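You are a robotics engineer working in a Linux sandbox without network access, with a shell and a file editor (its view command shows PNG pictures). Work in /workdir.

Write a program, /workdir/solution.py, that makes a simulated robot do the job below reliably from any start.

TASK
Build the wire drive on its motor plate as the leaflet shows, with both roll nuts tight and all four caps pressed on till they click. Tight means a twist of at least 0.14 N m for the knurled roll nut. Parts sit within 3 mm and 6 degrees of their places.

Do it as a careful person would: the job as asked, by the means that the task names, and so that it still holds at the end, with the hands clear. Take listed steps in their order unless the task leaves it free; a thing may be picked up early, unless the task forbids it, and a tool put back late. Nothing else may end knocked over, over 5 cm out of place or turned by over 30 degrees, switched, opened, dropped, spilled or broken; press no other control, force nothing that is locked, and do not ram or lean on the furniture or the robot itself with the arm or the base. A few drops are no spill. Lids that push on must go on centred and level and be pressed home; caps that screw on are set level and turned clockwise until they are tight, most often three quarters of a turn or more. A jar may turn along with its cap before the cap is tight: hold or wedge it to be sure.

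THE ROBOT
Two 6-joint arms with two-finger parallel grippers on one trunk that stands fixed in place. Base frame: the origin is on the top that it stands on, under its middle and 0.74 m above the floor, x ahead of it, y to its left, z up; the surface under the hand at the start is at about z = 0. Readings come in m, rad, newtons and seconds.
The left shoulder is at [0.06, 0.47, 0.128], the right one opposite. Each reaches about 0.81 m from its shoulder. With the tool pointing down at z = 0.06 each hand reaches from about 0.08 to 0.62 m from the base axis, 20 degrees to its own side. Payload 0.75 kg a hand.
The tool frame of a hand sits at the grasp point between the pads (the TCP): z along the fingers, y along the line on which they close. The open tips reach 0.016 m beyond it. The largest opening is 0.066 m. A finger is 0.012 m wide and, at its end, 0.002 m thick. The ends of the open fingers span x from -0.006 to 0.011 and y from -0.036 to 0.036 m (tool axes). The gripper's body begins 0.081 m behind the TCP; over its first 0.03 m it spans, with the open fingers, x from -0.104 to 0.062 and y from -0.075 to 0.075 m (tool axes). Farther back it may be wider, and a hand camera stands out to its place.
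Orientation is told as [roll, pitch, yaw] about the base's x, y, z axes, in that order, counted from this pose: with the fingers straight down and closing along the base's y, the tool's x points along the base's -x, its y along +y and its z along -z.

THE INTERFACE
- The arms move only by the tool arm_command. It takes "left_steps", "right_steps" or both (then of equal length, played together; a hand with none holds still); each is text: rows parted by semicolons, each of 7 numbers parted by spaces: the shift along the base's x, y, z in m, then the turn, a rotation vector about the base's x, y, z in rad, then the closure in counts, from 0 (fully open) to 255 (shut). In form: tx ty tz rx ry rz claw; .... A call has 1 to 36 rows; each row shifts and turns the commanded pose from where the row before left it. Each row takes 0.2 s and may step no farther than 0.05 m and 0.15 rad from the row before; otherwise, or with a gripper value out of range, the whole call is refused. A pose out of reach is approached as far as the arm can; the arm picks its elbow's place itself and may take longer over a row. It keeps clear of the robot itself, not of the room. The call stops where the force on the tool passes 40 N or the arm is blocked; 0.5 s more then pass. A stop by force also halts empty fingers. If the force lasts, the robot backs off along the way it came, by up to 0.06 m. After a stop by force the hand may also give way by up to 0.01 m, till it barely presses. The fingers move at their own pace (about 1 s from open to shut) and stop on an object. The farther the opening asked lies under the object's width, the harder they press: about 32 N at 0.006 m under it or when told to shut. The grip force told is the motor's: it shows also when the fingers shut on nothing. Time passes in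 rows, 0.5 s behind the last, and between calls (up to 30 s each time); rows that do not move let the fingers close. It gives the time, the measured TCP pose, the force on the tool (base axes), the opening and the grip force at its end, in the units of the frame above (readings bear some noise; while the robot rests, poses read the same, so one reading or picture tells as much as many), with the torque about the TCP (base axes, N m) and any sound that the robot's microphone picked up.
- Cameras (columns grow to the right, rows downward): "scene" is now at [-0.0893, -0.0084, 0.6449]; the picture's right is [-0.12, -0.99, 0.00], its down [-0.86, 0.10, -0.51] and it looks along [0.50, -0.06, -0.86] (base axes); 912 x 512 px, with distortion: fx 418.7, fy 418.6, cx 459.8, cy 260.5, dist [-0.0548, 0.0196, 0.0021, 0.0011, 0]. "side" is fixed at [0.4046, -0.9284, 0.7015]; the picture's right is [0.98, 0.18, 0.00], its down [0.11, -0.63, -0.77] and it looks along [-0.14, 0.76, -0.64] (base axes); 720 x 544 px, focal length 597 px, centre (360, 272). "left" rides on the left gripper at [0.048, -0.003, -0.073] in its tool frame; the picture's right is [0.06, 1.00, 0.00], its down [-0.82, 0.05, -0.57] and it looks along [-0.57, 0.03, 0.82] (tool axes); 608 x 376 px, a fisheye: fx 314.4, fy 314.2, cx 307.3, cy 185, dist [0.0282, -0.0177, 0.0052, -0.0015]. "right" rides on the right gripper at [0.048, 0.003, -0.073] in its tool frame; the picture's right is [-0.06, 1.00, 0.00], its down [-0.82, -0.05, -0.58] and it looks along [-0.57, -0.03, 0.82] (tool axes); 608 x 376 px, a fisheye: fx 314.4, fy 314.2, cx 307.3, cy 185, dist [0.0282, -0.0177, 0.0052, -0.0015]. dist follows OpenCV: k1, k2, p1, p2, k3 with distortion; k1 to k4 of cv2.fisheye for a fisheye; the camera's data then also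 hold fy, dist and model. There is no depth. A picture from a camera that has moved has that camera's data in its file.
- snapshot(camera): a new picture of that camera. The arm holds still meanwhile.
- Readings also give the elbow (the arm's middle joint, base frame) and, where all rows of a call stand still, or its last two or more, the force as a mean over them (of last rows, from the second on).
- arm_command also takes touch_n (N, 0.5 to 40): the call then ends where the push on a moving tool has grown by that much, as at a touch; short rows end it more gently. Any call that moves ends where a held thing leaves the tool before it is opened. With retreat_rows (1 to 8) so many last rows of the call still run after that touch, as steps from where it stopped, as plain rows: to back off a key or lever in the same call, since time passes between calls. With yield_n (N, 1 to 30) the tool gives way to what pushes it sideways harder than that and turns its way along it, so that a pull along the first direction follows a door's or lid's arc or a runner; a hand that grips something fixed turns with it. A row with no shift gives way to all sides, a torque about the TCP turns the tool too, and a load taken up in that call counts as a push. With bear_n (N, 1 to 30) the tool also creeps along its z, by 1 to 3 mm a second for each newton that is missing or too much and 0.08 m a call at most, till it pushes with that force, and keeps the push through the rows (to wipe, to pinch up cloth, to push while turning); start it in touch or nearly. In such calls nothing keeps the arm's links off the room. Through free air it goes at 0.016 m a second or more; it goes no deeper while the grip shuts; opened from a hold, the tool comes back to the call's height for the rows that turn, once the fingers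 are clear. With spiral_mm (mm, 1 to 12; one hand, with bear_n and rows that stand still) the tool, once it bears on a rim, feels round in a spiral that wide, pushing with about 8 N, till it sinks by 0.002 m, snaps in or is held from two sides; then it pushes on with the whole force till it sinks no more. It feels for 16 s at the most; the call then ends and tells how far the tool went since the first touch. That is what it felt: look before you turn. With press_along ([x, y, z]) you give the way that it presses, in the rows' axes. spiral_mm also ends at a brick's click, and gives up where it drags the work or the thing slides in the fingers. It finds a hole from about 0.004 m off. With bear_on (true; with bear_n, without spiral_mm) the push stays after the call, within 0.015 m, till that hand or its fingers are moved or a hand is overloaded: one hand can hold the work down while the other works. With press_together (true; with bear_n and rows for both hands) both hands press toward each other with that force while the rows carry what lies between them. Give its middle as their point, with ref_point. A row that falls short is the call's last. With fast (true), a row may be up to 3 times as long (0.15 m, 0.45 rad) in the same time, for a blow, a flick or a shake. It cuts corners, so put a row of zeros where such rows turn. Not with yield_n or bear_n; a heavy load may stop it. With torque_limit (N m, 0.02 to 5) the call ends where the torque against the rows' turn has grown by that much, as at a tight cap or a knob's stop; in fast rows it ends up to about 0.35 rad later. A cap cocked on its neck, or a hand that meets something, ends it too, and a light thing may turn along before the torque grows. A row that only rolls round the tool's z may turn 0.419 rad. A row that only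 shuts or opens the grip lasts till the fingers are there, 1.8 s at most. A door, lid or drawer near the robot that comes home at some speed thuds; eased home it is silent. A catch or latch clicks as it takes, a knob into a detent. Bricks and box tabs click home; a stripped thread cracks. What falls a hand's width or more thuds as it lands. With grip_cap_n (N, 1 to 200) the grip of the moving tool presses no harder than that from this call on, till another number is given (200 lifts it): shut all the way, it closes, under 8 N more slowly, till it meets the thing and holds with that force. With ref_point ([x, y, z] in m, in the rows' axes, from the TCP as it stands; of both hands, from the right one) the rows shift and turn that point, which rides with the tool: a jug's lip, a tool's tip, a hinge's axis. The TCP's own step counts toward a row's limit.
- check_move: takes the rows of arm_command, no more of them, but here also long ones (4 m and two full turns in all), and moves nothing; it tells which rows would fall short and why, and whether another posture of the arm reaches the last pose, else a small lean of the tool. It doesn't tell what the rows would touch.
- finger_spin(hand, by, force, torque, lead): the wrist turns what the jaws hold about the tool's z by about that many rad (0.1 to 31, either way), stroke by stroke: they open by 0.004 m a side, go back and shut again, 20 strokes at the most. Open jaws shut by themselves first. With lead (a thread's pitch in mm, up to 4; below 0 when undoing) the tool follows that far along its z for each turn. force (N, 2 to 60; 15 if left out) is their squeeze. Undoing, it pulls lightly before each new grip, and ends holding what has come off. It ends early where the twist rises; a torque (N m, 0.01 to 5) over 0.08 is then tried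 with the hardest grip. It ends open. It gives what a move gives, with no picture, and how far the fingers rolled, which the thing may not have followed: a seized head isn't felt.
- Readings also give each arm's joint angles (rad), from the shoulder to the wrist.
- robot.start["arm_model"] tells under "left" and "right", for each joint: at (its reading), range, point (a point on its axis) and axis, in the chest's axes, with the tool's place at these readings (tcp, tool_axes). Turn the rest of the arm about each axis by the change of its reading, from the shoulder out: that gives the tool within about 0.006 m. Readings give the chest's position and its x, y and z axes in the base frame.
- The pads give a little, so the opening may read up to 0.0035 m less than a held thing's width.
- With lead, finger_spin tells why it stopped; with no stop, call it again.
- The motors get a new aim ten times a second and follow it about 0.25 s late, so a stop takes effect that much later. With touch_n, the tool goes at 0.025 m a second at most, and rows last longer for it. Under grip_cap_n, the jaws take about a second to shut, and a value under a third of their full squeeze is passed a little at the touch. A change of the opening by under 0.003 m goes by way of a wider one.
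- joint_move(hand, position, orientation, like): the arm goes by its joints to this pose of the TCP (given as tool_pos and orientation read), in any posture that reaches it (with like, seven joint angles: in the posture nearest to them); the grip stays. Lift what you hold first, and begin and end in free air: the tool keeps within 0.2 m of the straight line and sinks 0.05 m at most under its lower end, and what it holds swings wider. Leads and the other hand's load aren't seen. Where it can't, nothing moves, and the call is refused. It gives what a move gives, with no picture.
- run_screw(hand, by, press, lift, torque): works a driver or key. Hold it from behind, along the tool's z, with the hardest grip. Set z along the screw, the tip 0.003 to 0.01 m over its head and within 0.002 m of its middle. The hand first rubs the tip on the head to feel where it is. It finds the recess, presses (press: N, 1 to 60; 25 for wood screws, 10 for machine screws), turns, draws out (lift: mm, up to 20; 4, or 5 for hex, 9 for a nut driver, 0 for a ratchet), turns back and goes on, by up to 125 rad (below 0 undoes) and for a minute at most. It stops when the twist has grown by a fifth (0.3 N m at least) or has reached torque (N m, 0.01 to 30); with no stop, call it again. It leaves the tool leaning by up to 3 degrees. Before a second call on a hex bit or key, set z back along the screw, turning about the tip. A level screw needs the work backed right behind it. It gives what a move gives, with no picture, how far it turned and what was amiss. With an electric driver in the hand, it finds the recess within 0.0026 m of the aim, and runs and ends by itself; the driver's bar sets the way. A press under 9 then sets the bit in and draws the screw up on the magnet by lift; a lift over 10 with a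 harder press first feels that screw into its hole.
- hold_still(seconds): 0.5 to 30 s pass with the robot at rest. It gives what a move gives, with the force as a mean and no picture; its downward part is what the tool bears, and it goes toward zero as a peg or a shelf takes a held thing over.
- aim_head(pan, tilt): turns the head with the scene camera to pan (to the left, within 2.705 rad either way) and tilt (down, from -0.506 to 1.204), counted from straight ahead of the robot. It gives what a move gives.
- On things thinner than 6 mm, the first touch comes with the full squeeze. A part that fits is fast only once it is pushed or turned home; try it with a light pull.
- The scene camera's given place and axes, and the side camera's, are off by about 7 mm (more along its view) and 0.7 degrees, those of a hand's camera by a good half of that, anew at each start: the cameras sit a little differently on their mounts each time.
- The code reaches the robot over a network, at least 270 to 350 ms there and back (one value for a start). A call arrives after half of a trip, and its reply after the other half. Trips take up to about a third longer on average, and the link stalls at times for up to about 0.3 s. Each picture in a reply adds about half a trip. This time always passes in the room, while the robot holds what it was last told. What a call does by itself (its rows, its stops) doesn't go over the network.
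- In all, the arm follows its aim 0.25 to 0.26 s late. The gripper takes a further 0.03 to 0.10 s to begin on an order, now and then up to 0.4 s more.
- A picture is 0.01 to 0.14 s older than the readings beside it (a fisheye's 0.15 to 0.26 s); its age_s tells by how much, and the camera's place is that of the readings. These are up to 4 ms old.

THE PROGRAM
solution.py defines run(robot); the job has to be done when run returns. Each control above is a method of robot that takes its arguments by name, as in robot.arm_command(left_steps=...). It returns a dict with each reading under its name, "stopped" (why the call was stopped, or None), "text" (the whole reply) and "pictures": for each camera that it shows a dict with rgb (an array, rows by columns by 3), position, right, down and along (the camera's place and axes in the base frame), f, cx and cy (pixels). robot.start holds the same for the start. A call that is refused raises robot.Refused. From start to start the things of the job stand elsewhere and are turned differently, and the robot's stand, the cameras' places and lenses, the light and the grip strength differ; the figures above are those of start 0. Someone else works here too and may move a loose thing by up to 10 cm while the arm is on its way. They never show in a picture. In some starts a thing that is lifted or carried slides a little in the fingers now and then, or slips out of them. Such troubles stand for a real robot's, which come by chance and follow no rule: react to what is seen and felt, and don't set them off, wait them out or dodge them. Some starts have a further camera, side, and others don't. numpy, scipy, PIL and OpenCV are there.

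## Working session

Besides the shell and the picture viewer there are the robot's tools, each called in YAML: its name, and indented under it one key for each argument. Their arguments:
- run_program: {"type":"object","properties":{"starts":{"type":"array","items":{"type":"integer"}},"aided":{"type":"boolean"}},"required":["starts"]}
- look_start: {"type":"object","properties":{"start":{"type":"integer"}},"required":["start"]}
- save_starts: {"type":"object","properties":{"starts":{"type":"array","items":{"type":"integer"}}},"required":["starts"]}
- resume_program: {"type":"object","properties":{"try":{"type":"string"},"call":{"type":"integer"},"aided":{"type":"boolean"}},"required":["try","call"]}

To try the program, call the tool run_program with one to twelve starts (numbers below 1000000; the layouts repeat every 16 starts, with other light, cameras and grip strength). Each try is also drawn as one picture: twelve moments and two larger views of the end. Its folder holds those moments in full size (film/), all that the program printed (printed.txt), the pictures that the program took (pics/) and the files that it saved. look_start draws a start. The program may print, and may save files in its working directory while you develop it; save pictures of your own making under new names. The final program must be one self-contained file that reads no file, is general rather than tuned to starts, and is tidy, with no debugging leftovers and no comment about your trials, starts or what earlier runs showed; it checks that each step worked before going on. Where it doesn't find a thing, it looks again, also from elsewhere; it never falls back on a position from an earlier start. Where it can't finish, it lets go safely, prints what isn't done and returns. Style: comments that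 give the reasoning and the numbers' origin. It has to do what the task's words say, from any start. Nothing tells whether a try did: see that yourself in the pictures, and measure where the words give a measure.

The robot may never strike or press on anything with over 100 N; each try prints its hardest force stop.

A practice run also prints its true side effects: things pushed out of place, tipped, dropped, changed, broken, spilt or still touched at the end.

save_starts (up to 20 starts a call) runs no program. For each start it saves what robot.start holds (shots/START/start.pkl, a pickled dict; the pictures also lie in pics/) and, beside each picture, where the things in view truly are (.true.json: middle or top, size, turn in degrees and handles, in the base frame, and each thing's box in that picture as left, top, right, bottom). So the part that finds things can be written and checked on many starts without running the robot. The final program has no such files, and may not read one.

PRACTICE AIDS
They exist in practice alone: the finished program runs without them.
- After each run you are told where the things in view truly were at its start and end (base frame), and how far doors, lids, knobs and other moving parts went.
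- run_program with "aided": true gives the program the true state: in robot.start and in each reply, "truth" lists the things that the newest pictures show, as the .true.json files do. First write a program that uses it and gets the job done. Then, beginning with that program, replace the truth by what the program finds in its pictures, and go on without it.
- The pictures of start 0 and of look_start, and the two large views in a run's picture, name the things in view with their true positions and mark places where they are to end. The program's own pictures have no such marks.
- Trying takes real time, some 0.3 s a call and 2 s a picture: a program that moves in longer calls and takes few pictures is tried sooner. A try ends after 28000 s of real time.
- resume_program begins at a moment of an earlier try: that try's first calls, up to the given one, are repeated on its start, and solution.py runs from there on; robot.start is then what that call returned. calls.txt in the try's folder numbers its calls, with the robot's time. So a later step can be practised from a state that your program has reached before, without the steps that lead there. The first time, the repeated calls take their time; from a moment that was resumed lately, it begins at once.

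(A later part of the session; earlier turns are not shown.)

```bash
cd /workdir && cat src/j_scout.py src/k_handling.py
```

```text
from i_finding import *


# ----------------------------------------------------------------------------------------------
# Getting about and getting to know the bench
# ----------------------------------------------------------------------------------------------

def level(frame, height):
    return pose((*frame[:2, 3], height), rot_z(yaw_of(frame)))


class Scout:
    """Moves the arms through free air and keeps track of where everything is."""

    def __init__(self, robot):
        self.robot = robot
        self.arms = [Arm(robot, side) for side in ("left", "right")]
        self.calibration = Calibration(self.arms)
        self.bench = Bench(self.arms)
        self.lookouts = self.load = self.placed = None
        self.random = np.random.default_rng(0)                 # so that a second look is from elsewhere
        self.glimpses = []                     # places of blobs that could not be made out

    @staticmethod
    def rest_pose(arm):
        return pose(arm.kinematics.shoulder * (1, 1, 0) + (0.24, 0, 0.24), FINGERS_DOWN)

    def park(self, arm):
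        if abs(arm.angles[0]) > 0.3:
            arm.follow(route(arm, self.bench.room(), self.rest_pose(arm)))

    def travel(self, arm, goal):
        """Goes to a pose in free air, once the other arm is out of the way."""
        self.park(self.arms[arm is self.arms[0]])
        arm.follow(route(arm, self.bench.room(), goal, self.load))

    def head_picture(self, pan, tilt):
        self.robot.aim_head(pan=pan, tilt=tilt)
        return Picture(self.robot.snapshot(camera="scene")["pictures"]["scene"])

    def find_fixtures(self):
        for arm in self.arms:
            # Nothing is known yet, so each hand is first drawn in at its height and only then swung aside.
            rest = arm.angles_for(self.rest_pose(arm))
            drawn_in = np.r_[arm.angles[0], rest[1:5], arm.angles[5]]
            arm.follow(between(arm.angles, drawn_in) + between(drawn_in, rest))
        for pan, tilt in ((0, 0.95), (0.4, 0.95), (-0.4, 0.95), (0, 1.2)):
            picture = self.head_picture(pan, tilt)
            fit = find_plate(picture)
            log("plate", round(fit.score, 2), np.round((picture.told @ fit.frame)[:3, 3], 3))  # dev
            if fit.score > 0.55:
                self.bench.plate = Thing(None, level(picture.told @ fit.frame, PLATE_HEIGHT))
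                self.bench.leaflet = find_leaflet(picture, fit.frame)
                return
        raise Setback("the motor plate is not in sight")

    def sight_fingers(self, view):
        fit = find_fingers(view)
        show("fingers", view, fit)  # dev
        if fit.score > 0.78:
            self.calibration.add(view.arm, view.angles, None, fit, 0.06)

    def sight_plate(self, view, others=()):
        plate = self.bench.plate
        known = sum(arm is view.arm and thing is plate for arm, _, thing, _, _ in self.calibration.sightings)
        others = view.fingers() + list(others)
        if known >= 3:
            expected, prior = view.expect(plate.frame, 0.002, 0.002, 0.002, 0.01, 0.01, 0.01)
            fit = fit_edges(view.picture, self.bench.assembly(), expected, prior, others, search=10)
        else:
            # The wrist may be rolled by several degrees, which no shift of the outline makes up for.
            expected, prior = view.expect(plate.frame, 0.012, 0.012, 0.004, 0.01, 0.01, 0.02)
            fit = Fit(expected)
            for turn in (0, -0.06, 0.06, -0.12, 0.12, -0.18, 0.18):
                if fit.score < 0.6:
                    rough = fit_edges(view.picture, self.bench.assembly(), expected @ pose(rotation=rot_z(turn)), prior,
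                                      others, search=80, widths=(6, 4))
                    fine = fit_edges(view.picture, self.bench.assembly(), rough.frame, prior, others, search=8,
                                     widths=(5, 3, 1.2))
                    fit = max(fit, fine, key=lambda option: option.score)
        show("plate", view, fit, expected)  # dev
        if fit.score > 0.52 and fit.count > 100:
            self.calibration.add(view.arm, view.angles, plate, fit, 0.1)
            return fit.frame
        return None

    def viewpoint(self, arm, target, yaw, lean, distance):
        """A pose from which the hand looks at a point; it leans out further where the arm falls short."""
        outward = target - arm.kinematics.shoulder
        heading = rot_z(math.atan2(outward[1], outward[0]))
        room = self.bench.room()
        for more in np.r_[0, 10, -10, 20, -20, 30, 40, 50, 60] * DEG:
            turn = heading @ rot_y(lean[0] - more) @ rot_x(lean[1]) @ rot_z(yaw) @ FINGERS_DOWN
            sight_line = apply(arm.mount, unit([0, -0.25, 1]) * distance)      # just past the fingertips
            tool = pose(target - turn @ sight_line, turn)
            if tool[2, 3] > 0.07 and at_ease(arm, room, tool):
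                return tool
        return None

    def calibrate(self, arm):
        """Looks at the own fingers and then at the plate from several sides."""
        sightings = 0
        for number, (yaw, pitch, roll) in enumerate(np.array(
                [(0, 0, 0), (-60, 0, 15), (-130, 0, 0), (-20, -25, -15), (60, 5, -15), (130, -10, 10), (20, 20, 0)]) * DEG):
            tool = self.viewpoint(arm, apply(self.bench.plate.frame, (0.015, 0, 0)), yaw, (pitch, roll), 0.215)
            if tool is None:
                continue
            arm.opening = (66, 66, 45, 66, 55, 35, 66)[number] * MM
            self.travel(arm, tool)
            view = View(arm)
            self.sight_fingers(view)
            sightings += self.sight_plate(view) is not None
        log("calibrated", arm.side, sightings, np.round(arm.errors * 1000), np.round(np.sqrt(np.diag(arm.doubt)) * 1000, 1), np.round(self.bench.plate.frame[:3, 3], 4))  # dev
        if sightings < 3:
            raise Setback("the %s hand's camera doesn't make out the plate" % arm.side)

    def sight_part(self, view, part, doubt):
        """Fits a part at rest that is thought to lie within about `doubt` of its place."""
        expected, prior = view.expect(part.frame, doubt, doubt, 0.002, 0.01, 0.01, 0.1 if part.period else 0.001)
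        reach = int(np.clip(2.5 * doubt * view.picture.focal[0] / np.linalg.norm(expected[:3, 3]), 6, 70))
        others = view.fingers() + view.seen(self.bench.bodies(but=part))

        def best_fit(start, turns, search):
            return max((fit_edges(view.picture, part.kind.alone, start @ pose(rotation=rot(turn * part.frame[2, :3])),
                                  prior, others, search, widths=(4, 2.5, 1.2)) for turn in turns), key=lambda fit: fit.score)

        unsure = doubt > 5 * MM and part.period
        fit = best_fit(expected, np.array([0, -1, 1] if unsure else [0]) * min(0.12, part.period / 3), reach)
        if unsure and part.period == PINION.period:     # only its small square hole tells four of its teeth apart
            fit = best_fit(fit.frame, np.arange(4) * PINION.period / 4, 6)
        show(part.kind.name, view, fit, expected)  # dev
        if fit.score < 0.4:
            return False
        part.move_to(view.camera @ fit.frame)
        self.calibration.add(view.arm, view.angles, part, fit, part.kind.size)
        return True

    def note(self, view):
        """Brings the list of loose parts up to date with what a view shows."""
        scan, loose = Scan(view, self.bench), self.bench.loose
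        covered = {part: scan.under(part) for part in loose}
        for part, (share, blob) in covered.items():
            near = np.linalg.norm(part.middle - scan.camera[:3, 3]) < 0.35
            # A dark part may merge with its shadow and leave no blob, but its edges still show.
            if near and share > 0.8 and not blob and scan.weigh(blob, part)[1].score < 0.4:
                log("gone", part.kind.name, np.round(part.frame[:2, 3], 3))  # dev
                self.bench.miss(part)
        for blob in scan.blobs:
            part, fit = scan.identify(blob, self.bench.wanted())
            known = [old for old in loose
                     if covered.get(old, (0, 0))[1] == blob or np.linalg.norm(old.middle - part.middle) < 0.016]
            if len(known) > 1 or (known and covered.get(known[0], (0, 0))[0] < 0.6):
                continue
            score = part.score
            if known:
                old = known[0]
                old_score, old_fit = scan.weigh(blob, old)
                if part.is_toppled(old):
                    same = 1.1 * evidence(old.kind, old_fit) > evidence(part.kind, fit)
                else:                          # what a better view has shown counts for a part's being what it was
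                    same = old_score + 0.05 + 0.3 * max(old.score - old_score, 0) > score
                if same:
                    part, fit, score = old, old_fit, old_score
                    part.score = max(part.score, score)
                elif old_fit.score > 0.5 and np.linalg.norm(old.middle - part.middle) > 0.03:
                    known = []                 # two parts that overlap in this view
            if score < (0.36 if blob in scan.cut else 0.3):
                if not known:
                    self.glimpses.append(scan.places[blob])
                continue
            if part not in loose:
                log("found", part.kind.name, np.round(part.frame[:2, 3], 3), "%.2f" % score, "cut" * (blob in scan.cut), "TILT %.0f" % (part.tilt / DEG) * int(part.tilt > 0.1), ["%s %.2f" % (old.kind.name, old.score) for old in known])  # dev
                loose[:] = [other for other in loose if other not in known] + [part]
            if score > 0.45 and np.linalg.norm(fit.frame[:3, 3]) < 0.36:
                self.calibration.add(view.arm, view.angles, part, fit, part.kind.size)

    def look_from(self, arm, tool):
        arm.opening = arm.OPEN
        try:
            self.travel(arm, tool)
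        except Setback as setback:
            print("Setback:", setback)
        self.note(View(arm))

    def look_at(self, place, distance):
        """Looks at a place on the table from a side where little is in the way."""
        options = [(arm, self.viewpoint(arm, place, yaw, (0, 0), distance)) for arm in self.arms for yaw in range(-2, 3)]
        options = [(arm, tool) for arm, tool in options if tool is not None]
        if options:
            values = [min(open_around(arm, tool, self.bench, [place])[0][0], 0.03) - 0.03 * tool[2, 2]
                      - 0.03 * np.linalg.norm((tool - arm.tool)[:3, 3]) + self.random.uniform(0, 0.005)
                      for arm, tool in options]
            self.look_from(*options[np.argmax(values)])
            log("glimpse", np.round(place, 3), len(self.bench.loose))  # dev

    def search(self, last_places):
        """Goes through the steps of a search: where parts were last, the whole table, and then unclear blobs."""
        poses, shown = self.lookouts.poses, self.lookouts.shown
        unseen, arm = np.ones(shown.shape[1]), None
        self.glimpses = []
        for place in last_places:
            yield self.look_at(place, 0.25)
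            for glimpse in [glimpse for glimpse in self.glimpses if np.linalg.norm(glimpse - place) < 0.1]:
                yield self.look_at(glimpse, 0.18)
            unseen += 100 * np.exp(-np.sum(np.square((self.lookouts.patches - place) / 0.09), axis=1))
        while (shown @ unseen).max() > 3:
            efforts = [1 + 3 * (other is not arm) + 0.2 * np.abs(other.kinematics.solve(tool) - other.angles).max()
                       for other, tool in poses]
            best = np.argmax(shown @ unseen / efforts * self.random.uniform(1, 1.2, len(poses)))
            arm, tool = poses[best]
            unseen[shown[best]] = 0
            yield self.look_from(arm, tool)
            log("survey", arm.side, len(self.bench.loose))  # dev
        visited = []
        for place in self.glimpses[::-1]:
            if all(np.linalg.norm(other - place) > 0.03 for other in visited + [part.middle for part in self.bench.loose]):
                visited.append(place)
                yield self.look_at(place, 0.18)

    def survey(self, kinds):
        """Searches till all parts of these kinds are known. False if they are not by the end."""
        def done():
            return all(len(self.bench.lying(kind)) >= self.bench.to_fit(kind) for kind in kinds)

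        last_places = [place for kind, place in self.bench.strays.items() if kind in kinds]
        return done() or any(done() for _ in self.search(last_places))
from j_scout import *


# ----------------------------------------------------------------------------------------------
# Taking parts up and setting them down
# ----------------------------------------------------------------------------------------------

class Load:
    """The part in a hand. `frame` is its pose in the tool's axes, `seen` what the camera made of that pose."""

    def __init__(self, arm, kind, grip, frame):
        self.arm, self.kind, self.grip, self.frame = arm, kind, grip, frame
        self.seen, self.score = inverse(arm.mount) @ frame, 0.0

    @property
    def place(self):
        return self.arm.tool @ self.frame

    @property
    def pinch(self):
        """Where the pads hold the part, in its frame: y runs across the pads and z up."""
        up = unit(self.arm.tool[2, :3] * (1, 0, 1))
        return inverse(self.frame) @ pose(FINGERTIP - 4 * MM * UP, np.array([np.cross([0, 1, 0], up), [0, 1, 0], up]).T)

    def fit(self, view, others, sigmas, starts):
        """The best fit from the last pose and from several steps of the pinch."""
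        pinch = self.pinch
        prior = sure(*np.maximum(sigmas, [0.0015, 0.0005, 0.002, 0, 0, 0]), about=pinch)
        fits = [fit_edges(view.picture, self.kind.alone, nudged(self.seen @ pinch, start) @ inverse(pinch),
                          prior, view.fingers() + others, search=6, centre=self.seen, widths=(4, 2.5, 1.2))
                for start in np.array([(0, 0, 0, 0, 0, 0)] + starts, float)]
        return max(fits, key=lambda fit: fit.score + 0.04 * (fit is fits[0]))

    def adopt(self, fit, sigmas):
        information, gap = fit.tempered(self.kind.size), step_between(self.seen, fit.frame)
        old = self.frame @ self.pinch; pinch = self.pinch  # dev
        self.frame = nudged(self.frame, np.linalg.solve(information + sure(*sigmas, about=self.pinch), information @ gap))
        log("    moved in hand", round(gap @ information @ gap), np.round(step_between(old, self.frame @ pinch) * [1e3, 1e3, 1e3, 57, 57, 57], 1))  # dev
        self.seen = fit.frame

    def settle(self, view, others):
        """Closing fingers shove and turn a part a little, but it still rests where it lay."""
        sigmas = 0.001, 0.0005, 0.0002, 0.005, 0.008, 0.15 if self.kind.period else 0.003
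        turns = [0.08, -0.08, 0.16, -0.16] if self.kind.period > 3 else []
        fit = self.fit(view, others, sigmas, [(0, 0, 0, 0, 0, turn) for turn in turns])
        show("held " + self.kind.name, view, fit)  # dev
        self.score = fit.score
        if fit.score > 0.33:
            self.adopt(fit, sigmas)

    def watch(self, view, others):
        """Follows a part that slides down the pads or tips between them. False where it can't be made out."""
        sigmas = 0.0005, 0.0003, 0.004, 0.01, 0.15, 0.05 if self.kind.period else 0.001
        still = fit_edges(view.picture, self.kind.alone, self.seen, sure(*[0.1 * MM] * 3, *[0.003] * 3),
                          view.fingers() + others, widths=(1.2,))
        tilts = np.arange(-3, 4) * 0.15 if still.score < 0.6 * self.score else (-0.15, 0, 0.15)
        fit = self.fit(view, others, sigmas, [(0, 0, -0.008, 0, 0, 0)] + [
            (0, 0, slide, 0, tilt, 0) for slide in (0, -0.004) for tilt in tilts if slide or tilt])
        show("held " + self.kind.name + " %.2f" % still.score, view, fit)  # dev
        # Edges behind the part can lift a wrong pose's score by 0.1, or by 0.15 for the guide that is as blue as they are.
        # Six errors of noise sum to under 12 in squares.
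        gap = step_between(self.seen, fit.frame)
        in_sight = fit.score > 0.55 * self.score
        better = fit.score > still.score + (0.18 if self.kind is MIDDLE_GUIDE else 0.12)
        if in_sight and better and gap @ fit.tempered(self.kind.size) @ gap > 12:
            self.adopt(fit, sigmas)
        return in_sight


class Handler(Scout):
    def sight_load(self, view):
        in_sight = self.load.watch(view, view.seen(self.bench.bodies()))
        tell_held(self)  # dev
        return in_sight

    def lose(self, part, why):
        self.bench.miss(part)
        raise Setback("the %s %s" % (part.kind.name, why))

    def approach(self, part, pick):
        """Brings the open fingers down around a part, with two looks at it on the way."""
        arm, grasp = pick.arm, pick.grasp
        arm.opening = arm.OPEN
        tool = part.frame @ grasp.frame
        rise = 0.065 + 0.03 * min(tool[2, 0], 0)               # a hand that leans on its camera's side sees less far down
        self.travel(arm, arm.tool_at(climb(arm, tool, tool[2, 3] + rise)[-1]))
        view = View(arm)
        self.note(view)
        if part not in self.bench.loose:
            raise Setback("the %s lies otherwise than it seemed" % part.kind.name)
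        if not self.sight_part(view, part, 0.006):
            self.lose(part, "is not where it seemed to be")
        tool = part.frame @ grasp.frame
        if crowding_cost(self.bench.room(but=part), tool, pick.opening, pick.least - 1.5 * MM) == math.inf:
            raise Setback("there is less room around the %s than it seemed" % part.kind.name)
        arm.opening = pick.opening
        arm.check(arm.above(tool, 0.03), arm.above(tool, 0.01), tool)
        arm.go(arm.above(tool, 0.03))
        arm.go(arm.above(tool, 0.01))
        if not self.sight_part(View(arm), part, 0.002):
            self.lose(part, "is not between the fingers")
        tool, bias = part.frame @ grasp.frame, np.zeros(3)
        for gain in (0.9, 0.6, 0.5):
            arm.come_down_to(shifted(tool, bias))
            error = apply(arm.tool, FINGERTIP) - apply(tool, FINGERTIP)
            bias -= gain * np.clip(error, -3 * MM, 3 * MM)
            log("  at grip", np.round(error * 1000, 1))  # dev
            if np.linalg.norm(error * (1, 1, 0.6)) < 1.1 * MM:
                break

    def take_up(self, part, pick):
        arm, grip = pick.arm, pick.grasp.grip
        arm.shunned.append(part.frame @ pick.grasp.frame)      # till it has worked
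        self.approach(part, pick)
        try:
            arm.set_opening(0.0)
            log("  gripped", round(arm.width * 1000, 1), "off", np.round(step_between(part.frame @ pick.grasp.frame, arm.tool) * 1000, 1), arm.force)  # dev
            if not -4.5 * MM < arm.width - grip.width < 2.5 * MM:              # the pads give by up to 3.5 mm
                self.lose(part, "is not what the fingers closed on")
        except Setback:
            arm.set_opening(pick.opening)
            raise
        held = inverse(arm.tool) @ part.frame
        held[1, 3] -= apply(held, grip.point)[1]               # the fingers have centred it
        self.bench.loose.remove(part)
        self.load = Load(arm, part.kind, grip, held)
        view = View(arm)
        self.load.settle(view, view.seen(self.bench.bodies()))
        arm.shunned.pop()
        arm.go(arm.above(arm.tool, 0.03))

    def let_go(self, arm, opening, ease=True):
        if ease:
            arm.relax()
        self.load = None
        arm.set_opening(opening)
        arm.go(shifted(arm.tool, CLEAR * UP))

    def set_down(self, goal):
        load = self.load
        self.travel(load.arm, shifted(goal @ inverse(load.frame), 0.025 * UP))
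        self.sight_load(View(load.arm))
        tool = goal @ inverse(load.frame)
        if min(finger_height(tool, load.grip.wide), *self.bench.room().gaps(tool, load.grip.wide)) < 0:
            raise Setback("the %s has tipped in the fingers" % load.kind.name)
        load.arm.check(tool)
        load.arm.come_down_to(shifted(tool, 4 * MM * UP))
        load.arm.lower(tool, 3 * MM)
        part = Thing(load.kind, goal, 0.5)
        part.move_to(load.place)
        self.bench.loose.append(part)
        if part.tilt > 0.01:                   # it is yet to be seen how it comes to rest
            self.bench.miss(part)
        self.let_go(load.arm, load.grip.wide)

    def empty_hands(self):
        """After a setback, sets the load down on the table, or notes where it was lost."""
        load, arm = self.load, self.load.arm
        arm.set_opening(0.0)
        if arm.width < 4 * MM:
            self.bench.miss(Thing(load.kind, load.place))
            self.load = None
            tell_drop(self, load)  # dev
            return
        if arm.tool[2, 3] < 0.16:
            arm.go(shifted(arm.tool, 0.03 * UP))               # off the pin, if it is on one
        self.placed = None
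        self.sight_load(View(arm))
        goal = find_spot(arm, self.bench.room(), load.kind, load.grip, inverse(load.frame), load.place[:3, 3])
        if goal is None:
            raise Setback("there is no room to set the %s down" % load.kind.name)
        self.set_down(goal)
```

```bash
cd /workdir && cat src/l_job.py
```

```text
from k_handling import *


# ----------------------------------------------------------------------------------------------
# The job
# ----------------------------------------------------------------------------------------------

# Where a part is tried next when it won't go down: (distance in mm, bearing, turn in degrees) in widening rings.
FEELING = [pose((r * MM * math.cos(a * DEG), r * MM * math.sin(a * DEG), 0), rot_z(turn * DEG)) for r, a, turn in (
    (0, 0, 0), (0, 0, 3), (0.7, 0, -3), (0.7, 120, 5), (0.7, 240, -5), (0.9, 60, 1), (0.9, 180, -1), (0.9, 300, 7),
    (1.6, 0, 0), (1.6, 60, 2), (1.6, 120, -2), (1.6, 180, 0), (1.6, 240, 2), (1.6, 300, -2))]
STROKE = 2.5                                   # rad to either side; the wrist's limit is 3.0
PITCH = 1 * MM                                 # of the nuts' thread
TIGHT = 0.28                                   # N m at the wrist's motor: the task's 0.14 and up to as much of friction

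# A part that has been brought over its seat, with the hand's pose for it and the arm's count of clicks till then.
Placed = namedtuple("Placed", "arm seat tool clicks")


class Job(Handler):
    def tool_for(self, place):
        return self.bench.plate.frame @ place @ inverse(self.load.frame)

    def sight_both(self):
        """The load's pose in the plate's frame, from one picture of the two."""
        view = View(self.load.arm)
        if not self.sight_load(view):
            raise Setback("the %s has slipped in the fingers" % self.load.kind.name)
        seen = inverse(view.arm.mount) @ self.load.frame
        plate = self.sight_plate(view, [(self.load.kind.shape, seen)])
        return inverse(inverse(view.camera) @ self.bench.plate.frame if plate is None else plate) @ seen

    def line_up(self, place, bias):
        """Brings the load to a pose over the plate by sight, and gives the bias of the aim that it took."""
        tolerance = (0.3 if self.load.kind in (FEED_ROLL, NUT) else 0.6) * MM
        for gain in (0.85, 0.6, 0.5, 0.5):
            self.load.arm.come_down_to(self.tool_for(shifted(place, bias)))
            aimed = self.load.arm.reach(self.tool_for(place))
            error = (self.sight_both() - place)[:3, 3]
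            # What this picture has just taught about the calibration and the grip is no fault of the aim.
            learnt = (inverse(self.bench.plate.frame) @ self.load.arm.tool_at(aimed) @ self.load.frame - place)[:3, 3]
            log("  over", np.round(error * 1000, 2), "learnt", np.round(learnt * 1000, 1), "bias", np.round(bias * 1000, 1))  # dev
            bias = np.clip(bias - gain * (error - learnt), -3 * MM, 3 * MM)
            if np.linalg.norm(error[:2]) < tolerance:
                break
        return bias

    def check_grip(self, seat, planned):
        """A part that has tipped in the fingers is better set down and gripped anew, above all one that fits closely."""
        tool, kind = self.tool_for(seat), self.load.kind
        most = {NUT: 2.5, FEED_ROLL: 5, PRESSURE_ROLL: 5}.get(kind, 10) * DEG
        if angle_between(tool[:3, 2], planned[:3, 2]) > most or min(self.bench.room().gaps(tool, self.load.grip.loose)) < 0:
            raise Setback("the %s has tipped in the fingers" % kind.name)

    def insert(self, seat):
        """Brings the load down on its seat with a light push, and feels about for it where it meets something."""
        arm, kind = self.load.arm, self.load.kind
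        planned = self.tool_for(seat)
        self.travel(arm, shifted(planned, (kind.lead + HOVER) * UP))
        self.placed = Placed(arm, seat, planned, arm.clicks)
        self.sight_both()
        self.check_grip(seat, planned)
        arm.check(self.tool_for(seat))
        arm.shunned.append(planned)            # till it has worked
        height, bias = kind.lead, np.zeros(3)
        home = kind.lead / 2 if kind in (FEED_ROLL, PRESSURE_ROLL) else 3 * MM         # a roll slides the rest by itself
        for offset in FEELING:
            if height > kind.lead - 8 * MM:
                bias = self.line_up(shifted(seat @ offset, (kind.lead + 4 * MM) * UP), bias)
                self.check_grip(seat, planned)
            else:                              # it is on its pin, and only its turn can be wrong
                arm.come_down_to(self.tool_for(shifted(seat @ pose(rotation=offset[:3, :3]), bias + (height + 3 * MM) * UP)))
            height = arm.lower(self.tool_for(seat), 3.5 * MM)
            if 3 * MM < height < kind.lead - 2 * MM and kind is not NUT:
                if not kind.period:
                    arm.wriggle()
                height = arm.lower(self.tool_for(seat), 3 * MM)
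            if height < home or kind is NUT:
                arm.shunned.pop()
                return
        raise Setback("the %s won't go down on its seat" % kind.name)

    def sight_seat(self, arm, kind, seat):
        """How far over its seat a part sits; None where it is not on it at all."""
        view = View(arm)
        plate = self.sight_plate(view, view.seen([(kind.shape, self.bench.plate.frame @ seat)]))
        plate = inverse(view.camera) @ self.bench.plate.frame if plate is None else plate
        others = view.fingers() + [(shape, plate @ at) for shape, at in self.bench.assembly()]
        prior = sure(0.0005, 0.0005, 0.004, 0.02, 0.02, 0.08 if kind.period else 0.001)
        fits = [fit_edges(view.picture, kind.alone, plate @ shifted(seat, height * UP), prior, others, search=4)
                for height in np.arange(0, kind.lead + 3 * MM, 3 * MM)]
        fit = max(fits, key=lambda fit: fit.score + 0.05 * (fit is fits[0]))
        show("seated " + kind.name, view, fit, plate @ seat)  # dev
        tell_truth(self, kind, seat)  # dev
        # A part scores 0.65 or more. An empty seat stays under 0.5, unless the fit strays to what is beside or below it.
        x, y, height = step_between(plate @ seat, fit.frame)[:3]
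        return height if merit(kind, fit) > 0.5 and height > -2.5 * MM and math.hypot(x, y) < 2.5 * MM + height / 4 else None

    def stroke(self, arm, seat, free, push=0.0):
        """Turns the nut clockwise about its own axis as far as the wrist goes. False where it resists before that.

        On a nut that has stopped, the pads roll off sideways by 13 mm a radian. So after the first `free` radians,
        the twist and the nut's place between the pads are checked every 0.3 rad.
        """
        axis = (self.bench.plate.frame @ seat)[:3, 3]
        turns = np.arange(0, STROKE - arm.angles[5], 0.147)
        aims = arm.aims_along([arm.reach(spun(arm.tool, axis, -turn)) for turn in turns], push)
        for piece in np.split(np.array(aims), range(max(2, np.sum(turns < free)), len(aims), 2)):
            arm.send(piece)
            off_middle = abs(apply(inverse(arm.tool), axis)[0] - FINGERTIP[0])
            DBG.setdefault('tw', []).append((round(arm.twist, 2), round(off_middle * 1000, 1)))  # dev
            if arm.twist > 0.18 or off_middle > 2.5 * MM:
                nut_report(self, arm, seat, "resists")  # dev
                return False
        nut_report(self, arm, seat, "stroke")  # dev
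        return True

    def regrip(self, arm, seat):
        """From above the nut, turns the wrist far back and grips anew by sight. Gives the nut's height over its seat."""
        place = pose((self.bench.plate.frame @ seat)[:3, 3])
        tool = place @ Grasp(NUT.grips[0], yaw_of(arm.tool[:3, :3] @ FINGERS_DOWN) + arm.angles[5] + STROKE, 0.0).frame
        arm.follow(between(arm.angles, arm.reach(shifted(tool, CLEAR * UP))))
        height = self.sight_seat(arm, NUT, seat)
        if height is None:
            raise Setback("the roll nut is not on its stud")
        arm.come_down_to(shifted(tool, max(height, 0) * UP))
        arm.set_opening(0.0)
        nut_report(self, arm, seat, "shut")  # dev
        return height

    @staticmethod
    def tighten(arm):
        """Winds the wrist's servo up against the nut, to about where the pads slip. True if the nut bore enough."""
        twists = [0.0]
        while len(twists) < 16 and twists[-1] < 0.37:
            arm.put(np.r_[arm.aim[:5], arm.angles[5] + 0.05])
            twists.append(arm.twist)
        log("  wind", np.round(twists, 2))  # dev
        print("The roll nut has borne a twist of %.2f N m." % max(twists))
        return max(twists) > TIGHT

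    def start_thread(self, arm, seat):
        self.stroke(arm, seat, 0.0, push=2.0)
        low = arm.tool
        arm.send(arm.aims_along([arm.reach(shifted(low, 5 * MM * UP))]))       # a pull of 4 N at the most
        nut_report(self, arm, seat, "pull")  # dev
        if (arm.tool - low)[2, 3] > 2.5 * MM:
            raise Setback("the roll nut hasn't caught its thread")

    def screw_down(self, arm, seat):
        """Turns a nut that has caught its thread till it is tight. False if it doesn't get so."""
        free = True
        for _ in range(12):                    # the thread has 5.2 turns, which is 7 strokes
            try:
                height = self.regrip(arm, seat)
                if not free and height < 1.8 * MM and self.tighten(arm):
                    return True
                free = self.stroke(arm, seat, (height - 1.8 * MM) / PITCH * 2 * math.pi)
            finally:
                self.let_go(arm, NUT.grips[0].wide)
        return False

    def press_on(self, arm, kind, seat):
        """Presses a cap that stands on its pin with the shut fingertips, ever harder till it clicks."""
        clicks = arm.clicks
        arm.set_opening(0.0)
        lowest = FINGERTIP - np.clip(8 * arm.tool[2, 0], -1, 1) * np.array([FINGERTIP_HALF, 0, 0])
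        top = apply(self.bench.plate.frame @ seat, kind.shape.corners[:, 2].max() * UP)
        touching = shifted(arm.tool, top - apply(arm.tool, lowest))
        arm.come_down_to(shifted(touching, 6 * MM * UP))
        arm.lower(touching, 3.5 * MM)
        home = arm.reach(shifted(arm.tool, -1 * MM * UP))
        for push in (6, 9, 12, 15):              # N; a cap clicks at 10 or less
            if arm.clicks == clicks and (arm.tool - touching)[2, 3] > -5 * MM:
                arm.put(arm.aims_along([home], push)[0])
                log("  push", push, np.round((arm.tool - touching)[:3, 3] * 1000, 1), arm.force)  # dev
        arm.go(shifted(touching, 0.018 * UP))
        arm.set_opening(arm.OPEN)

    def carry(self, kind, seat):
        """Takes a part of a kind to its seat, or to a place on the way there."""
        if not (self.survey([kind]) or self.survey([kind]) or self.bench.lying(kind)):
            raise Failure("no %s is to be found" % kind.name)
        parts = sorted(self.bench.lying(kind), key=lambda part: -part.score)[:self.bench.to_fit(kind)]
        part = max(parts, key=lambda part: (part.frame[2, 3] > PLATE_HEIGHT, part.frame[1, 3] * seat[1, 3]))
        plan = plan_carry(self.arms, self.bench.room(but=part), part, self.bench.plate.frame @ seat)
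        log("##", kind.name, np.round(part.frame[:2, 3], 3), "TILT %.0f -> %.0f" % (part.tilt / DEG, Thing(kind, plan.goal).tilt / DEG) * int(part.tilt > 0.1), plan.pick.arm.side, "cost %.1f" % plan.cost, "lean %.0f" % (plan.pick.grasp.lean / DEG), "final" if plan.final else np.round(plan.goal[:2, 3], 3), clock())  # dev
        arm, grip, seat = plan.pick.arm, plan.pick.grasp.grip, inverse(self.bench.plate.frame) @ plan.goal
        self.take_up(part, plan.pick)
        fumble(self)  # dev
        if not plan.final:
            self.set_down(plan.goal)
        elif kind is NUT:                      # begin with the wrist turned far back, for a long first stroke
            self.insert(seat @ pose(rotation=rot_z(arm.reach(self.tool_for(seat))[5] + STROKE)))
            self.start_thread(arm, seat)
            self.let_go(arm, grip.wide)
        else:
            self.insert(seat)
            self.let_go(arm, grip.loose, ease=kind not in CAPS)                # easing off may pull enough to pop a cap

    def check_seat(self, kind, most):
        """The height of the part just placed over its seat. If that is over `most`, the part is to be fetched anew."""
        arm, seat, tool, _ = self.placed
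        for rise in (CLEAR, CLEAR + 0.015):
            above = shifted(tool, rise * UP)
            if np.linalg.norm((arm.tool - above)[:3, 3]) > 0.012:
                self.travel(arm, above)
            if arm.opening < arm.OPEN:
                arm.set_opening(arm.OPEN)
            height = self.sight_seat(arm, kind, seat)
            if height is not None and height < most:
                return height
        self.placed = None
        if height is None:
            self.lose(Thing(kind, self.bench.plate.frame @ seat), "is not on its seat")
        self.bench.loose.append(Thing(kind, self.bench.plate.frame @ shifted(seat, height * UP)))
        raise Setback("the %s is stuck %.0f mm over its seat" % (kind.name, height / MM))

    def press_home(self, arm, kind, seat, clicks):
        """Till it clicks, a cap rests 1.4 to 2.2 mm high. One that has clicked and still looks high is pressed once more."""
        for most in (1 * MM, 2 * MM):
            if self.check_seat(kind, kind.lead + 1 * MM) < most and arm.clicks > clicks:
                return
            self.press_on(arm, kind, seat)
        self.check_seat(kind, 2.5 * MM if arm.clicks > clicks else 0.7 * MM)

    def build_in(self, kind, seat):
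        """One step of the leaflet. After a setback, it goes on from where it had got to."""
        if self.load:
            self.empty_hands()
        for _ in range(4):                     # up to two carries to stand a part up, and one to pass it on
            if not self.placed:
                self.carry(kind, seat)
        if not self.placed:
            raise Setback("the %s hasn't got to its seat" % kind.name)
        arm, seat, _, clicks = self.placed
        if kind in CAPS:
            self.press_home(arm, kind, seat, clicks)
        elif kind is NUT:
            self.check_seat(kind, kind.lead + 1 * MM)
            if not self.screw_down(arm, seat):
                self.check_seat(kind, 4 * MM)
                raise Setback("the roll nut is not tight")
        else:
            self.check_seat(kind, 2.5 * MM)
        self.bench.fitted.append((kind, seat))
        self.placed = None

    def clear_hands(self):
        if self.load:
            self.empty_hands()
        for arm in self.arms:
            self.park(arm)

    def get_ready(self):
        persevere(3, self.find_fixtures)
        for arm in self.arms:
            persevere(3, self.calibrate, arm)
        self.lookouts = Lookouts(self.arms, self.bench)
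        checkpoint(self, -1)  # dev
        self.survey(KINDS)

    def build(self):
        for kind, seat in STEPS[len(self.bench.fitted):]:
            checkpoint(self, len(self.bench.fitted))  # dev
            persevere(16, self.build_in, kind, seat)


def run(robot):
    job = Job(robot)
    job = dev_job(job)  # dev
    try:
        job.get_ready()
        job.build()
    except Failure as failure:
        print("Can't finish:", failure)
        print("Not fitted:", ", ".join(kind.name for kind, _ in STEPS[len(job.bench.fitted):]))
    else:
        print("The wire drive is built, and %d caps were heard to click home." % sum(arm.clicks for arm in job.arms))
    try:
        if job.bench.plate:
            persevere(4, job.clear_hands)
    except Failure as failure:
        print("The hands are not clear:", failure)
```

```bash
cd /workdir && cat src/h_planning.py
```

```text
from g_bench import *


# ----------------------------------------------------------------------------------------------
# Planning: which arm grips a part how, and by which way it travels
# ----------------------------------------------------------------------------------------------

MOST_LEAN = 20 * DEG                           # of the hand as it fits a part
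RAIL = grid([-0.03, 0.03], np.linspace(-0.075, 0.075, 5), [-0.06])     # the robot keeps these 0.11 m off its shoulders' axes
CLEAR = 28 * MM                                # a hand that has let go is clear of all parts so far up
HOVER = 22 * MM                                # a part waits this far over what it will meet first


class Grasp:
    """The tool's pose in a part's frame. It may lean about the line on which the fingers close."""

    def __init__(self, grip, yaw, lean):
        self.grip, self.lean = grip, lean
        turn = rot_z(yaw) @ rot_y(lean) @ FINGERS_DOWN
        bite = 3 * MM                          # the pads bear this far behind their ends
        height = bite * abs(math.cos(lean)) + FINGERTIP_HALF * abs(math.sin(lean))
        self.frame = pose(grip.point + height * UP - turn @ (FINGERTIP - bite * UP), turn)


# A way to take a part up: the fingers come down at `opening` and stay at least `least` from all else.
Pick = namedtuple("Pick", "cost arm grasp opening least")
# One carry. `goal` is where the part is left: its seat if `final`, or else a spot on the table from which it goes on.
Plan = namedtuple("Plan", "cost pick goal final")


def lean_of(tool):
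    return angle_between(tool[:3, 2], -UP)


def finger_height(tool, opening):
    return min(apply(tool @ at, FINGER.corners)[:, 2].min() for at in finger_poses(opening))


def posture_cost(arm, tool, rise):
    """Infinite unless the arm reaches a pose and can rise straight from it; it grows towards the limits."""
    low, high = arm.angles_for(tool, 0.15), arm.angles_for(shifted(tool, rise * UP), 0.15)
    if low is None or high is None:
        return math.inf
    shunned = sum(4 * math.exp(-np.sum(np.square(step_between(other, tool) / np.repeat([0.04, 0.5], 3))))
                  for other in arm.shunned if np.abs(other - tool)[:3, 3].max() < 0.08)
    rail = apply(arm.kinematics.tool(low), RAIL) - arm.kinematics.shoulder
    cramped = 500 * max(arm.too_close(low), 0.118 - np.linalg.norm(rail[:, :2], axis=1).min())
    return 4 * max(0.0, 0.7 - high[2]) + 0.15 * abs(low[5]) + 2 * max(0.0, abs(low[5]) - 2.6) + shunned + cramped


def crowding_cost(room, tool, opening, least):
    """Infinite where the fingers would come within `least` of something, on the way down or at its end."""
    fingers, hand = np.min([room.gaps(shifted(tool, rise * UP), opening) for rise in (0, 0.015, 0.04)], axis=0)
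    if fingers < least or hand < least + 2 * MM:
        return math.inf
    return 4 * math.exp(-(fingers - least) / (3 * MM)) + 4 * math.exp(-(hand - least) / (8 * MM))


def at_ease(arm, room, tool):
    """Whether the open hand has ample room at a pose, and the arm is well within its limits."""
    return posture_cost(arm, tool, 0.0) < 3 and min(room.gaps(tool, arm.OPEN)) > 0.028


def grasps_of(part):
    """The grasps from above that keep the fingers off the table and off the rest of the part."""
    itself = Room(apply(part.frame, part.kind.shape.cloud))
    for grip in part.kind.grips:
        for yaw, lean in grid(grip.yaws, np.arange(-180, 180, 10) * DEG):
            grasp = Grasp(grip, yaw, lean)
            tool = part.frame @ grasp.frame
            if lean_of(tool) < 56 * DEG:
                lift = max(0.0, 2.2 * MM - finger_height(tool, grip.wide))
                tool = shifted(tool, lift * UP)
                grasp.frame = inverse(part.frame) @ tool
                if lift < 3 * MM and all(crowding_cost(itself, tool, opening, -1 * MM) < math.inf
                                         for opening in np.linspace(grip.width + 2 * MM, grip.wide, 3)):
                    yield grasp


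def pick_options(arms, room, part):
    """The ways to take up a part, the cheapest first. Only where there is no other may the fingers brush past things."""
    room, options = room.around(part.frame[:3, 3]), []
    reachable = [(posture_cost(arm, part.frame @ grasp.frame, 0.035), arm, grasp)
                 for grasp in grasps_of(part) for arm in arms]
    for least in (2 * MM, 0.5 * MM, -2 * MM):
        for cost, arm, grasp in reachable:
            tool, opening = part.frame @ grasp.frame, grasp.grip.wide if least > 1 * MM else grasp.grip.loose
            if cost < math.inf:
                cost += crowding_cost(room, tool, opening, least)
            if cost < math.inf:
                cost += lean_of(tool) / (20 * DEG) + 1.5 * (not grasp.grip.fitting) + 5 * (2 - least / MM)
                options.append(Pick(cost, arm, grasp, opening, least))
        if any(option.cost < 8 for option in options):
            break
    return sorted(options, key=lambda option: option.cost)


class Seating:
    """The ways to bring a kind of part to its seat (in the base frame)."""

    def __init__(self, room, kind, seat):
        self.room, self.kind, self.seat, self.known = room.around(seat[:3, 3]), kind, seat, {}

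    def best(self, arm, grasp):
        """The cost and the part's pose for the best of the turns in which it fits its seat."""
        # A nut is spun about the tool's axis, so that must be the nut's too.
        if not grasp.grip.fitting or abs(grasp.lean) > (0 if self.kind is NUT else MOST_LEAN) + 0.01:
            return math.inf, None
        options = []
        for turn in np.arange(0, 2 * math.pi - 0.01, self.kind.period or 15 * DEG):
            goal = self.seat @ pose(rotation=rot_z(turn))
            tool = goal @ grasp.frame
            key = arm, grasp.grip, grasp.lean, round(yaw_of(tool) / (5 * DEG))
                cost = posture_cost(arm, tool, self.kind.lead + HOVER) + abs(grasp.lean) / (10 * DEG)
                if cost < math.inf:
                    cost += crowding_cost(self.room, tool, grasp.grip.loose, 0.5 * MM)
                self.known[key] = cost
            options.append((self.known[key], goal))
        return min(options, key=lambda option: option[0])


def free_spots(room, radius):
    """Spots on the table with room for a part and a hand, and a cost for their being cramped."""
    spots = grid(np.arange(0.08, 0.5, 0.015), np.arange(-0.42, 0.421, 0.015))
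    any_thing = cKDTree(room.points[:, :2]).query(spots)[0] - radius
    tall_thing = cKDTree(room.points[room.points[:, 2] > 0.05, :2]).query(spots)[0]
    costs = 4 * np.exp(-any_thing / 0.015) + 12 * np.exp(-tall_thing / 0.03)
    usable = (any_thing > 0.012) & (tall_thing > 0.04)
    return spots[usable], costs[usable]


def best_release(kind, grip, tool):
    """The cost and pose for letting go of a part on the table, where `tool` is the hand's pose in its frame.

    If the hand can't lean far enough to stand it upright, it is left to topple to as near upright as may be.
    """
    turns = np.array([np.eye(3)] + [rot_y(lean) @ FINGERS_DOWN @ tool[:3, :3].T for lean in np.arange(-55, 56, 5) * DEG])
    options = [(math.inf, np.eye(4))]
    for turn, end in zip(turns, kind.toppled(turns[:, 2])):
        lie, tilt = kind.resting(turn), angle_between(end, UP)
        hand = lie @ tool
        off_table = finger_height(hand, grip.wide) > 1 * MM and apply(hand, HAND.corners)[:, 2].min() > 6 * MM
        if off_table and lean_of(hand) < 56 * DEG:
            fall = angle_between(turn[2], end)
            options.append((10 * (tilt > 0.1) + tilt / (10 * DEG) + fall / (12 * DEG) + lean_of(hand) / (30 * DEG), lie))
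    return min(options, key=lambda option: option[0])


def find_spot(arm, room, kind, grip, tool, near):
    """A pose on the table, near a place and handy for the arm, in which to leave a part. None if there is none."""
    lie = best_release(kind, grip, tool)[1]
    spots, costs = free_spots(room, kind.shape.radius + 0.015 * (lie[2, 2] < 0.99))
    reach = np.linalg.norm(spots - arm.kinematics.shoulder[:2], axis=1)
    costs = costs + 5 * np.linalg.norm(spots - near[:2], axis=1) + np.interp(reach, [0.18, 0.3, 0.45, 0.6], [4, 0, 0, 4])
    options = [(math.inf, None)]
    for i in np.argsort(costs)[:200:8]:
        for yaw in np.arange(0, 360, 30) * DEG:
            goal = pose((*spots[i], 0), rot_z(yaw)) @ lie
            cost = costs[i] + posture_cost(arm, goal @ tool, 0.035)
            if cost < min(option[0] for option in options):
                options.append((cost + crowding_cost(room, goal @ tool, grip.wide, 4 * MM), goal))
    return min(options, key=lambda option: option[0])[1]


def plan_righting(room, part, picks):
    """The carry that brings a toppled part nearest to upright."""
    costs = [pick.cost + best_release(part.kind, pick.grasp.grip, pick.grasp.frame)[0] for pick in picks]
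    for i in np.argsort(costs)[:20]:
        goal = find_spot(picks[i].arm, room, part.kind, picks[i].grasp.grip, picks[i].grasp.frame, part.middle)
        if goal is not None:
            return Plan(costs[i], picks[i], goal, False)
    raise Setback("no way found to stand the %s up" % part.kind.name)


def plan_carry(arms, room, part, seat):
    """The best next carry for a part: to its seat if one grasp does it well, or else to a handier spot."""
    picks = pick_options(arms, room, part)
    if not picks:
        raise Setback("no hand can get at the " + part.kind.name)
    if part.tilt > 0.1:
        return plan_righting(room, part, picks)
    seating, best = Seating(room, part.kind, seat), Plan(math.inf, None, None, False)
    for pick in picks:
        if pick.cost < best.cost:
            more, goal = seating.best(pick.arm, pick.grasp)
            if pick.cost + more < best.cost:
                best = Plan(pick.cost + more, pick, goal, True)

    # From a free spot, the arm that reaches the seat best can take the part upright and at any yaw.
    grip = part.kind.grips[0]
    onward = {arm: min(seating.best(arm, Grasp(grip, yaw, 0.0))[0] for yaw in grip.yaws) + 2.0 for arm in arms}
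    if picks[0].cost + min(onward.values()) < best.cost:
        spots, costs = free_spots(room, np.linalg.norm((part.kind.shape.corners - grip.point)[:, :2], axis=1).max())
        reaches = {arm: np.linalg.norm(spots - arm.kinematics.shoulder[:2], axis=1) for arm in arms}
        costs = costs + 3 * sum(np.linalg.norm(spots - end[:2, 3], axis=1) for end in (part.frame, seat))
        costs = costs + np.min([onward[arm] + np.interp(reach, [0.18, 0.28, 0.52, 0.575, 0.58], [3, 0, 0, 1, 50])
                                for arm, reach in reaches.items()], axis=0)
        for giver in arms:
            handy = np.argsort(costs + np.interp(reaches[giver], [0.18, 0.28, 0.52, 0.575, 0.66], [3, 0, 0, 1, 6]))[:12]
            for pick in [pick for pick in picks if pick.arm is giver][:12]:
                for i, yaw in ((i, yaw) for i in handy for yaw in np.arange(0, 360, 30) * DEG):
                    if pick.cost + costs[i] >= best.cost:
                        continue
                    goal = pose((*spots[i], 0), rot_z(yaw))
                    total = pick.cost + costs[i] + posture_cost(giver, goal @ pick.grasp.frame, 0.035)
                    if total < best.cost:
                        total += crowding_cost(room, goal @ pick.grasp.frame, pick.grasp.grip.wide, 4 * MM)
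                    if total < best.cost:
                        best = Plan(total, pick, goal, False)
    if best.pick is None:
        raise Setback("no way found to bring the %s to its seat" % part.kind.name)
    return best


def climb(arm, tool, height):
    """Joint angles that raise the tool to a height, as straight up as the arm's reach allows."""
    path = []
    inward = unit((arm.kinematics.shoulder - tool[:3, 3]) * (1, 1, 0))
    while tool[2, 3] < height - 1e-4:
        tool = arm.above(tool, min(0.025, height - tool[2, 3]))
        for _ in range(12):
            angles = arm.angles_for(tool)
            if angles is not None and angles[2] > 0.4:
                break
            tool = shifted(tool, 5 * MM * inward)
        else:
            break
        path.append(angles)
    return path


def between(first, second):
    count = max(1, math.ceil(np.max(np.abs(second - first) / (0.08, 0.08, 0.12, 0.14, 0.12, 0.135))))
    return [first + (second - first) * (i + 1) / count for i in range(count)]


def route(arm, room, goal, load=None):
    """Joint angles from here to a pose: up, across and down, higher and closer in only where that is needed."""
    end = arm.reach(goal)

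    def drawn_in(angles, radius):
        tool = arm.tool_at(angles)
        outward = (tool[:3, 3] - arm.kinematics.shoulder) * (1, 1, 0)
        reach = np.linalg.norm(outward)
        result = arm.angles_for(shifted(tool, outward * (np.clip(reach, 0.22, radius) / reach - 1)), 0.0)
        return angles if result is None else result

    def least_gap(path):
        tools = [arm.tool_at(angles) for angles in path]
        return min(min(*room.gaps(tool, arm.opening), room.gap_of(load.kind.shape, tool @ load.frame) if load else 1.0)
                   for tool in tools)

    options = []
    low = [(0.085, 0.7)] if load else []       # a part that is carried low can't fall far
    for height, radius in low + list(grid([0.17, 0.24, 0.32], [0.7, 0.45, 0.33, 0.23])):
        up = [arm.angles] + climb(arm, arm.tool, height)
        down = [end] + climb(arm, goal, max(height, min(0.17, goal[2, 3] + 0.02)))
        corners = [up[-1], drawn_in(up[-1], radius), drawn_in(down[-1], radius), down[-1]]
        across = [angles for first, second in zip(corners, corners[1:]) if np.abs(second - first).max() > 1e-4
                  for angles in between(first, second)] or [down[-1]]
        options.append((least_gap(across), up[1:] + across + down[-2::-1]))
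        if options[-1][0] > 18 * MM:
            break
    gap, path = max(options, key=lambda option: option[0])
    if gap < 4 * MM:
        raise Setback("the %s arm has no clear way" % arm.side)
    return path
```

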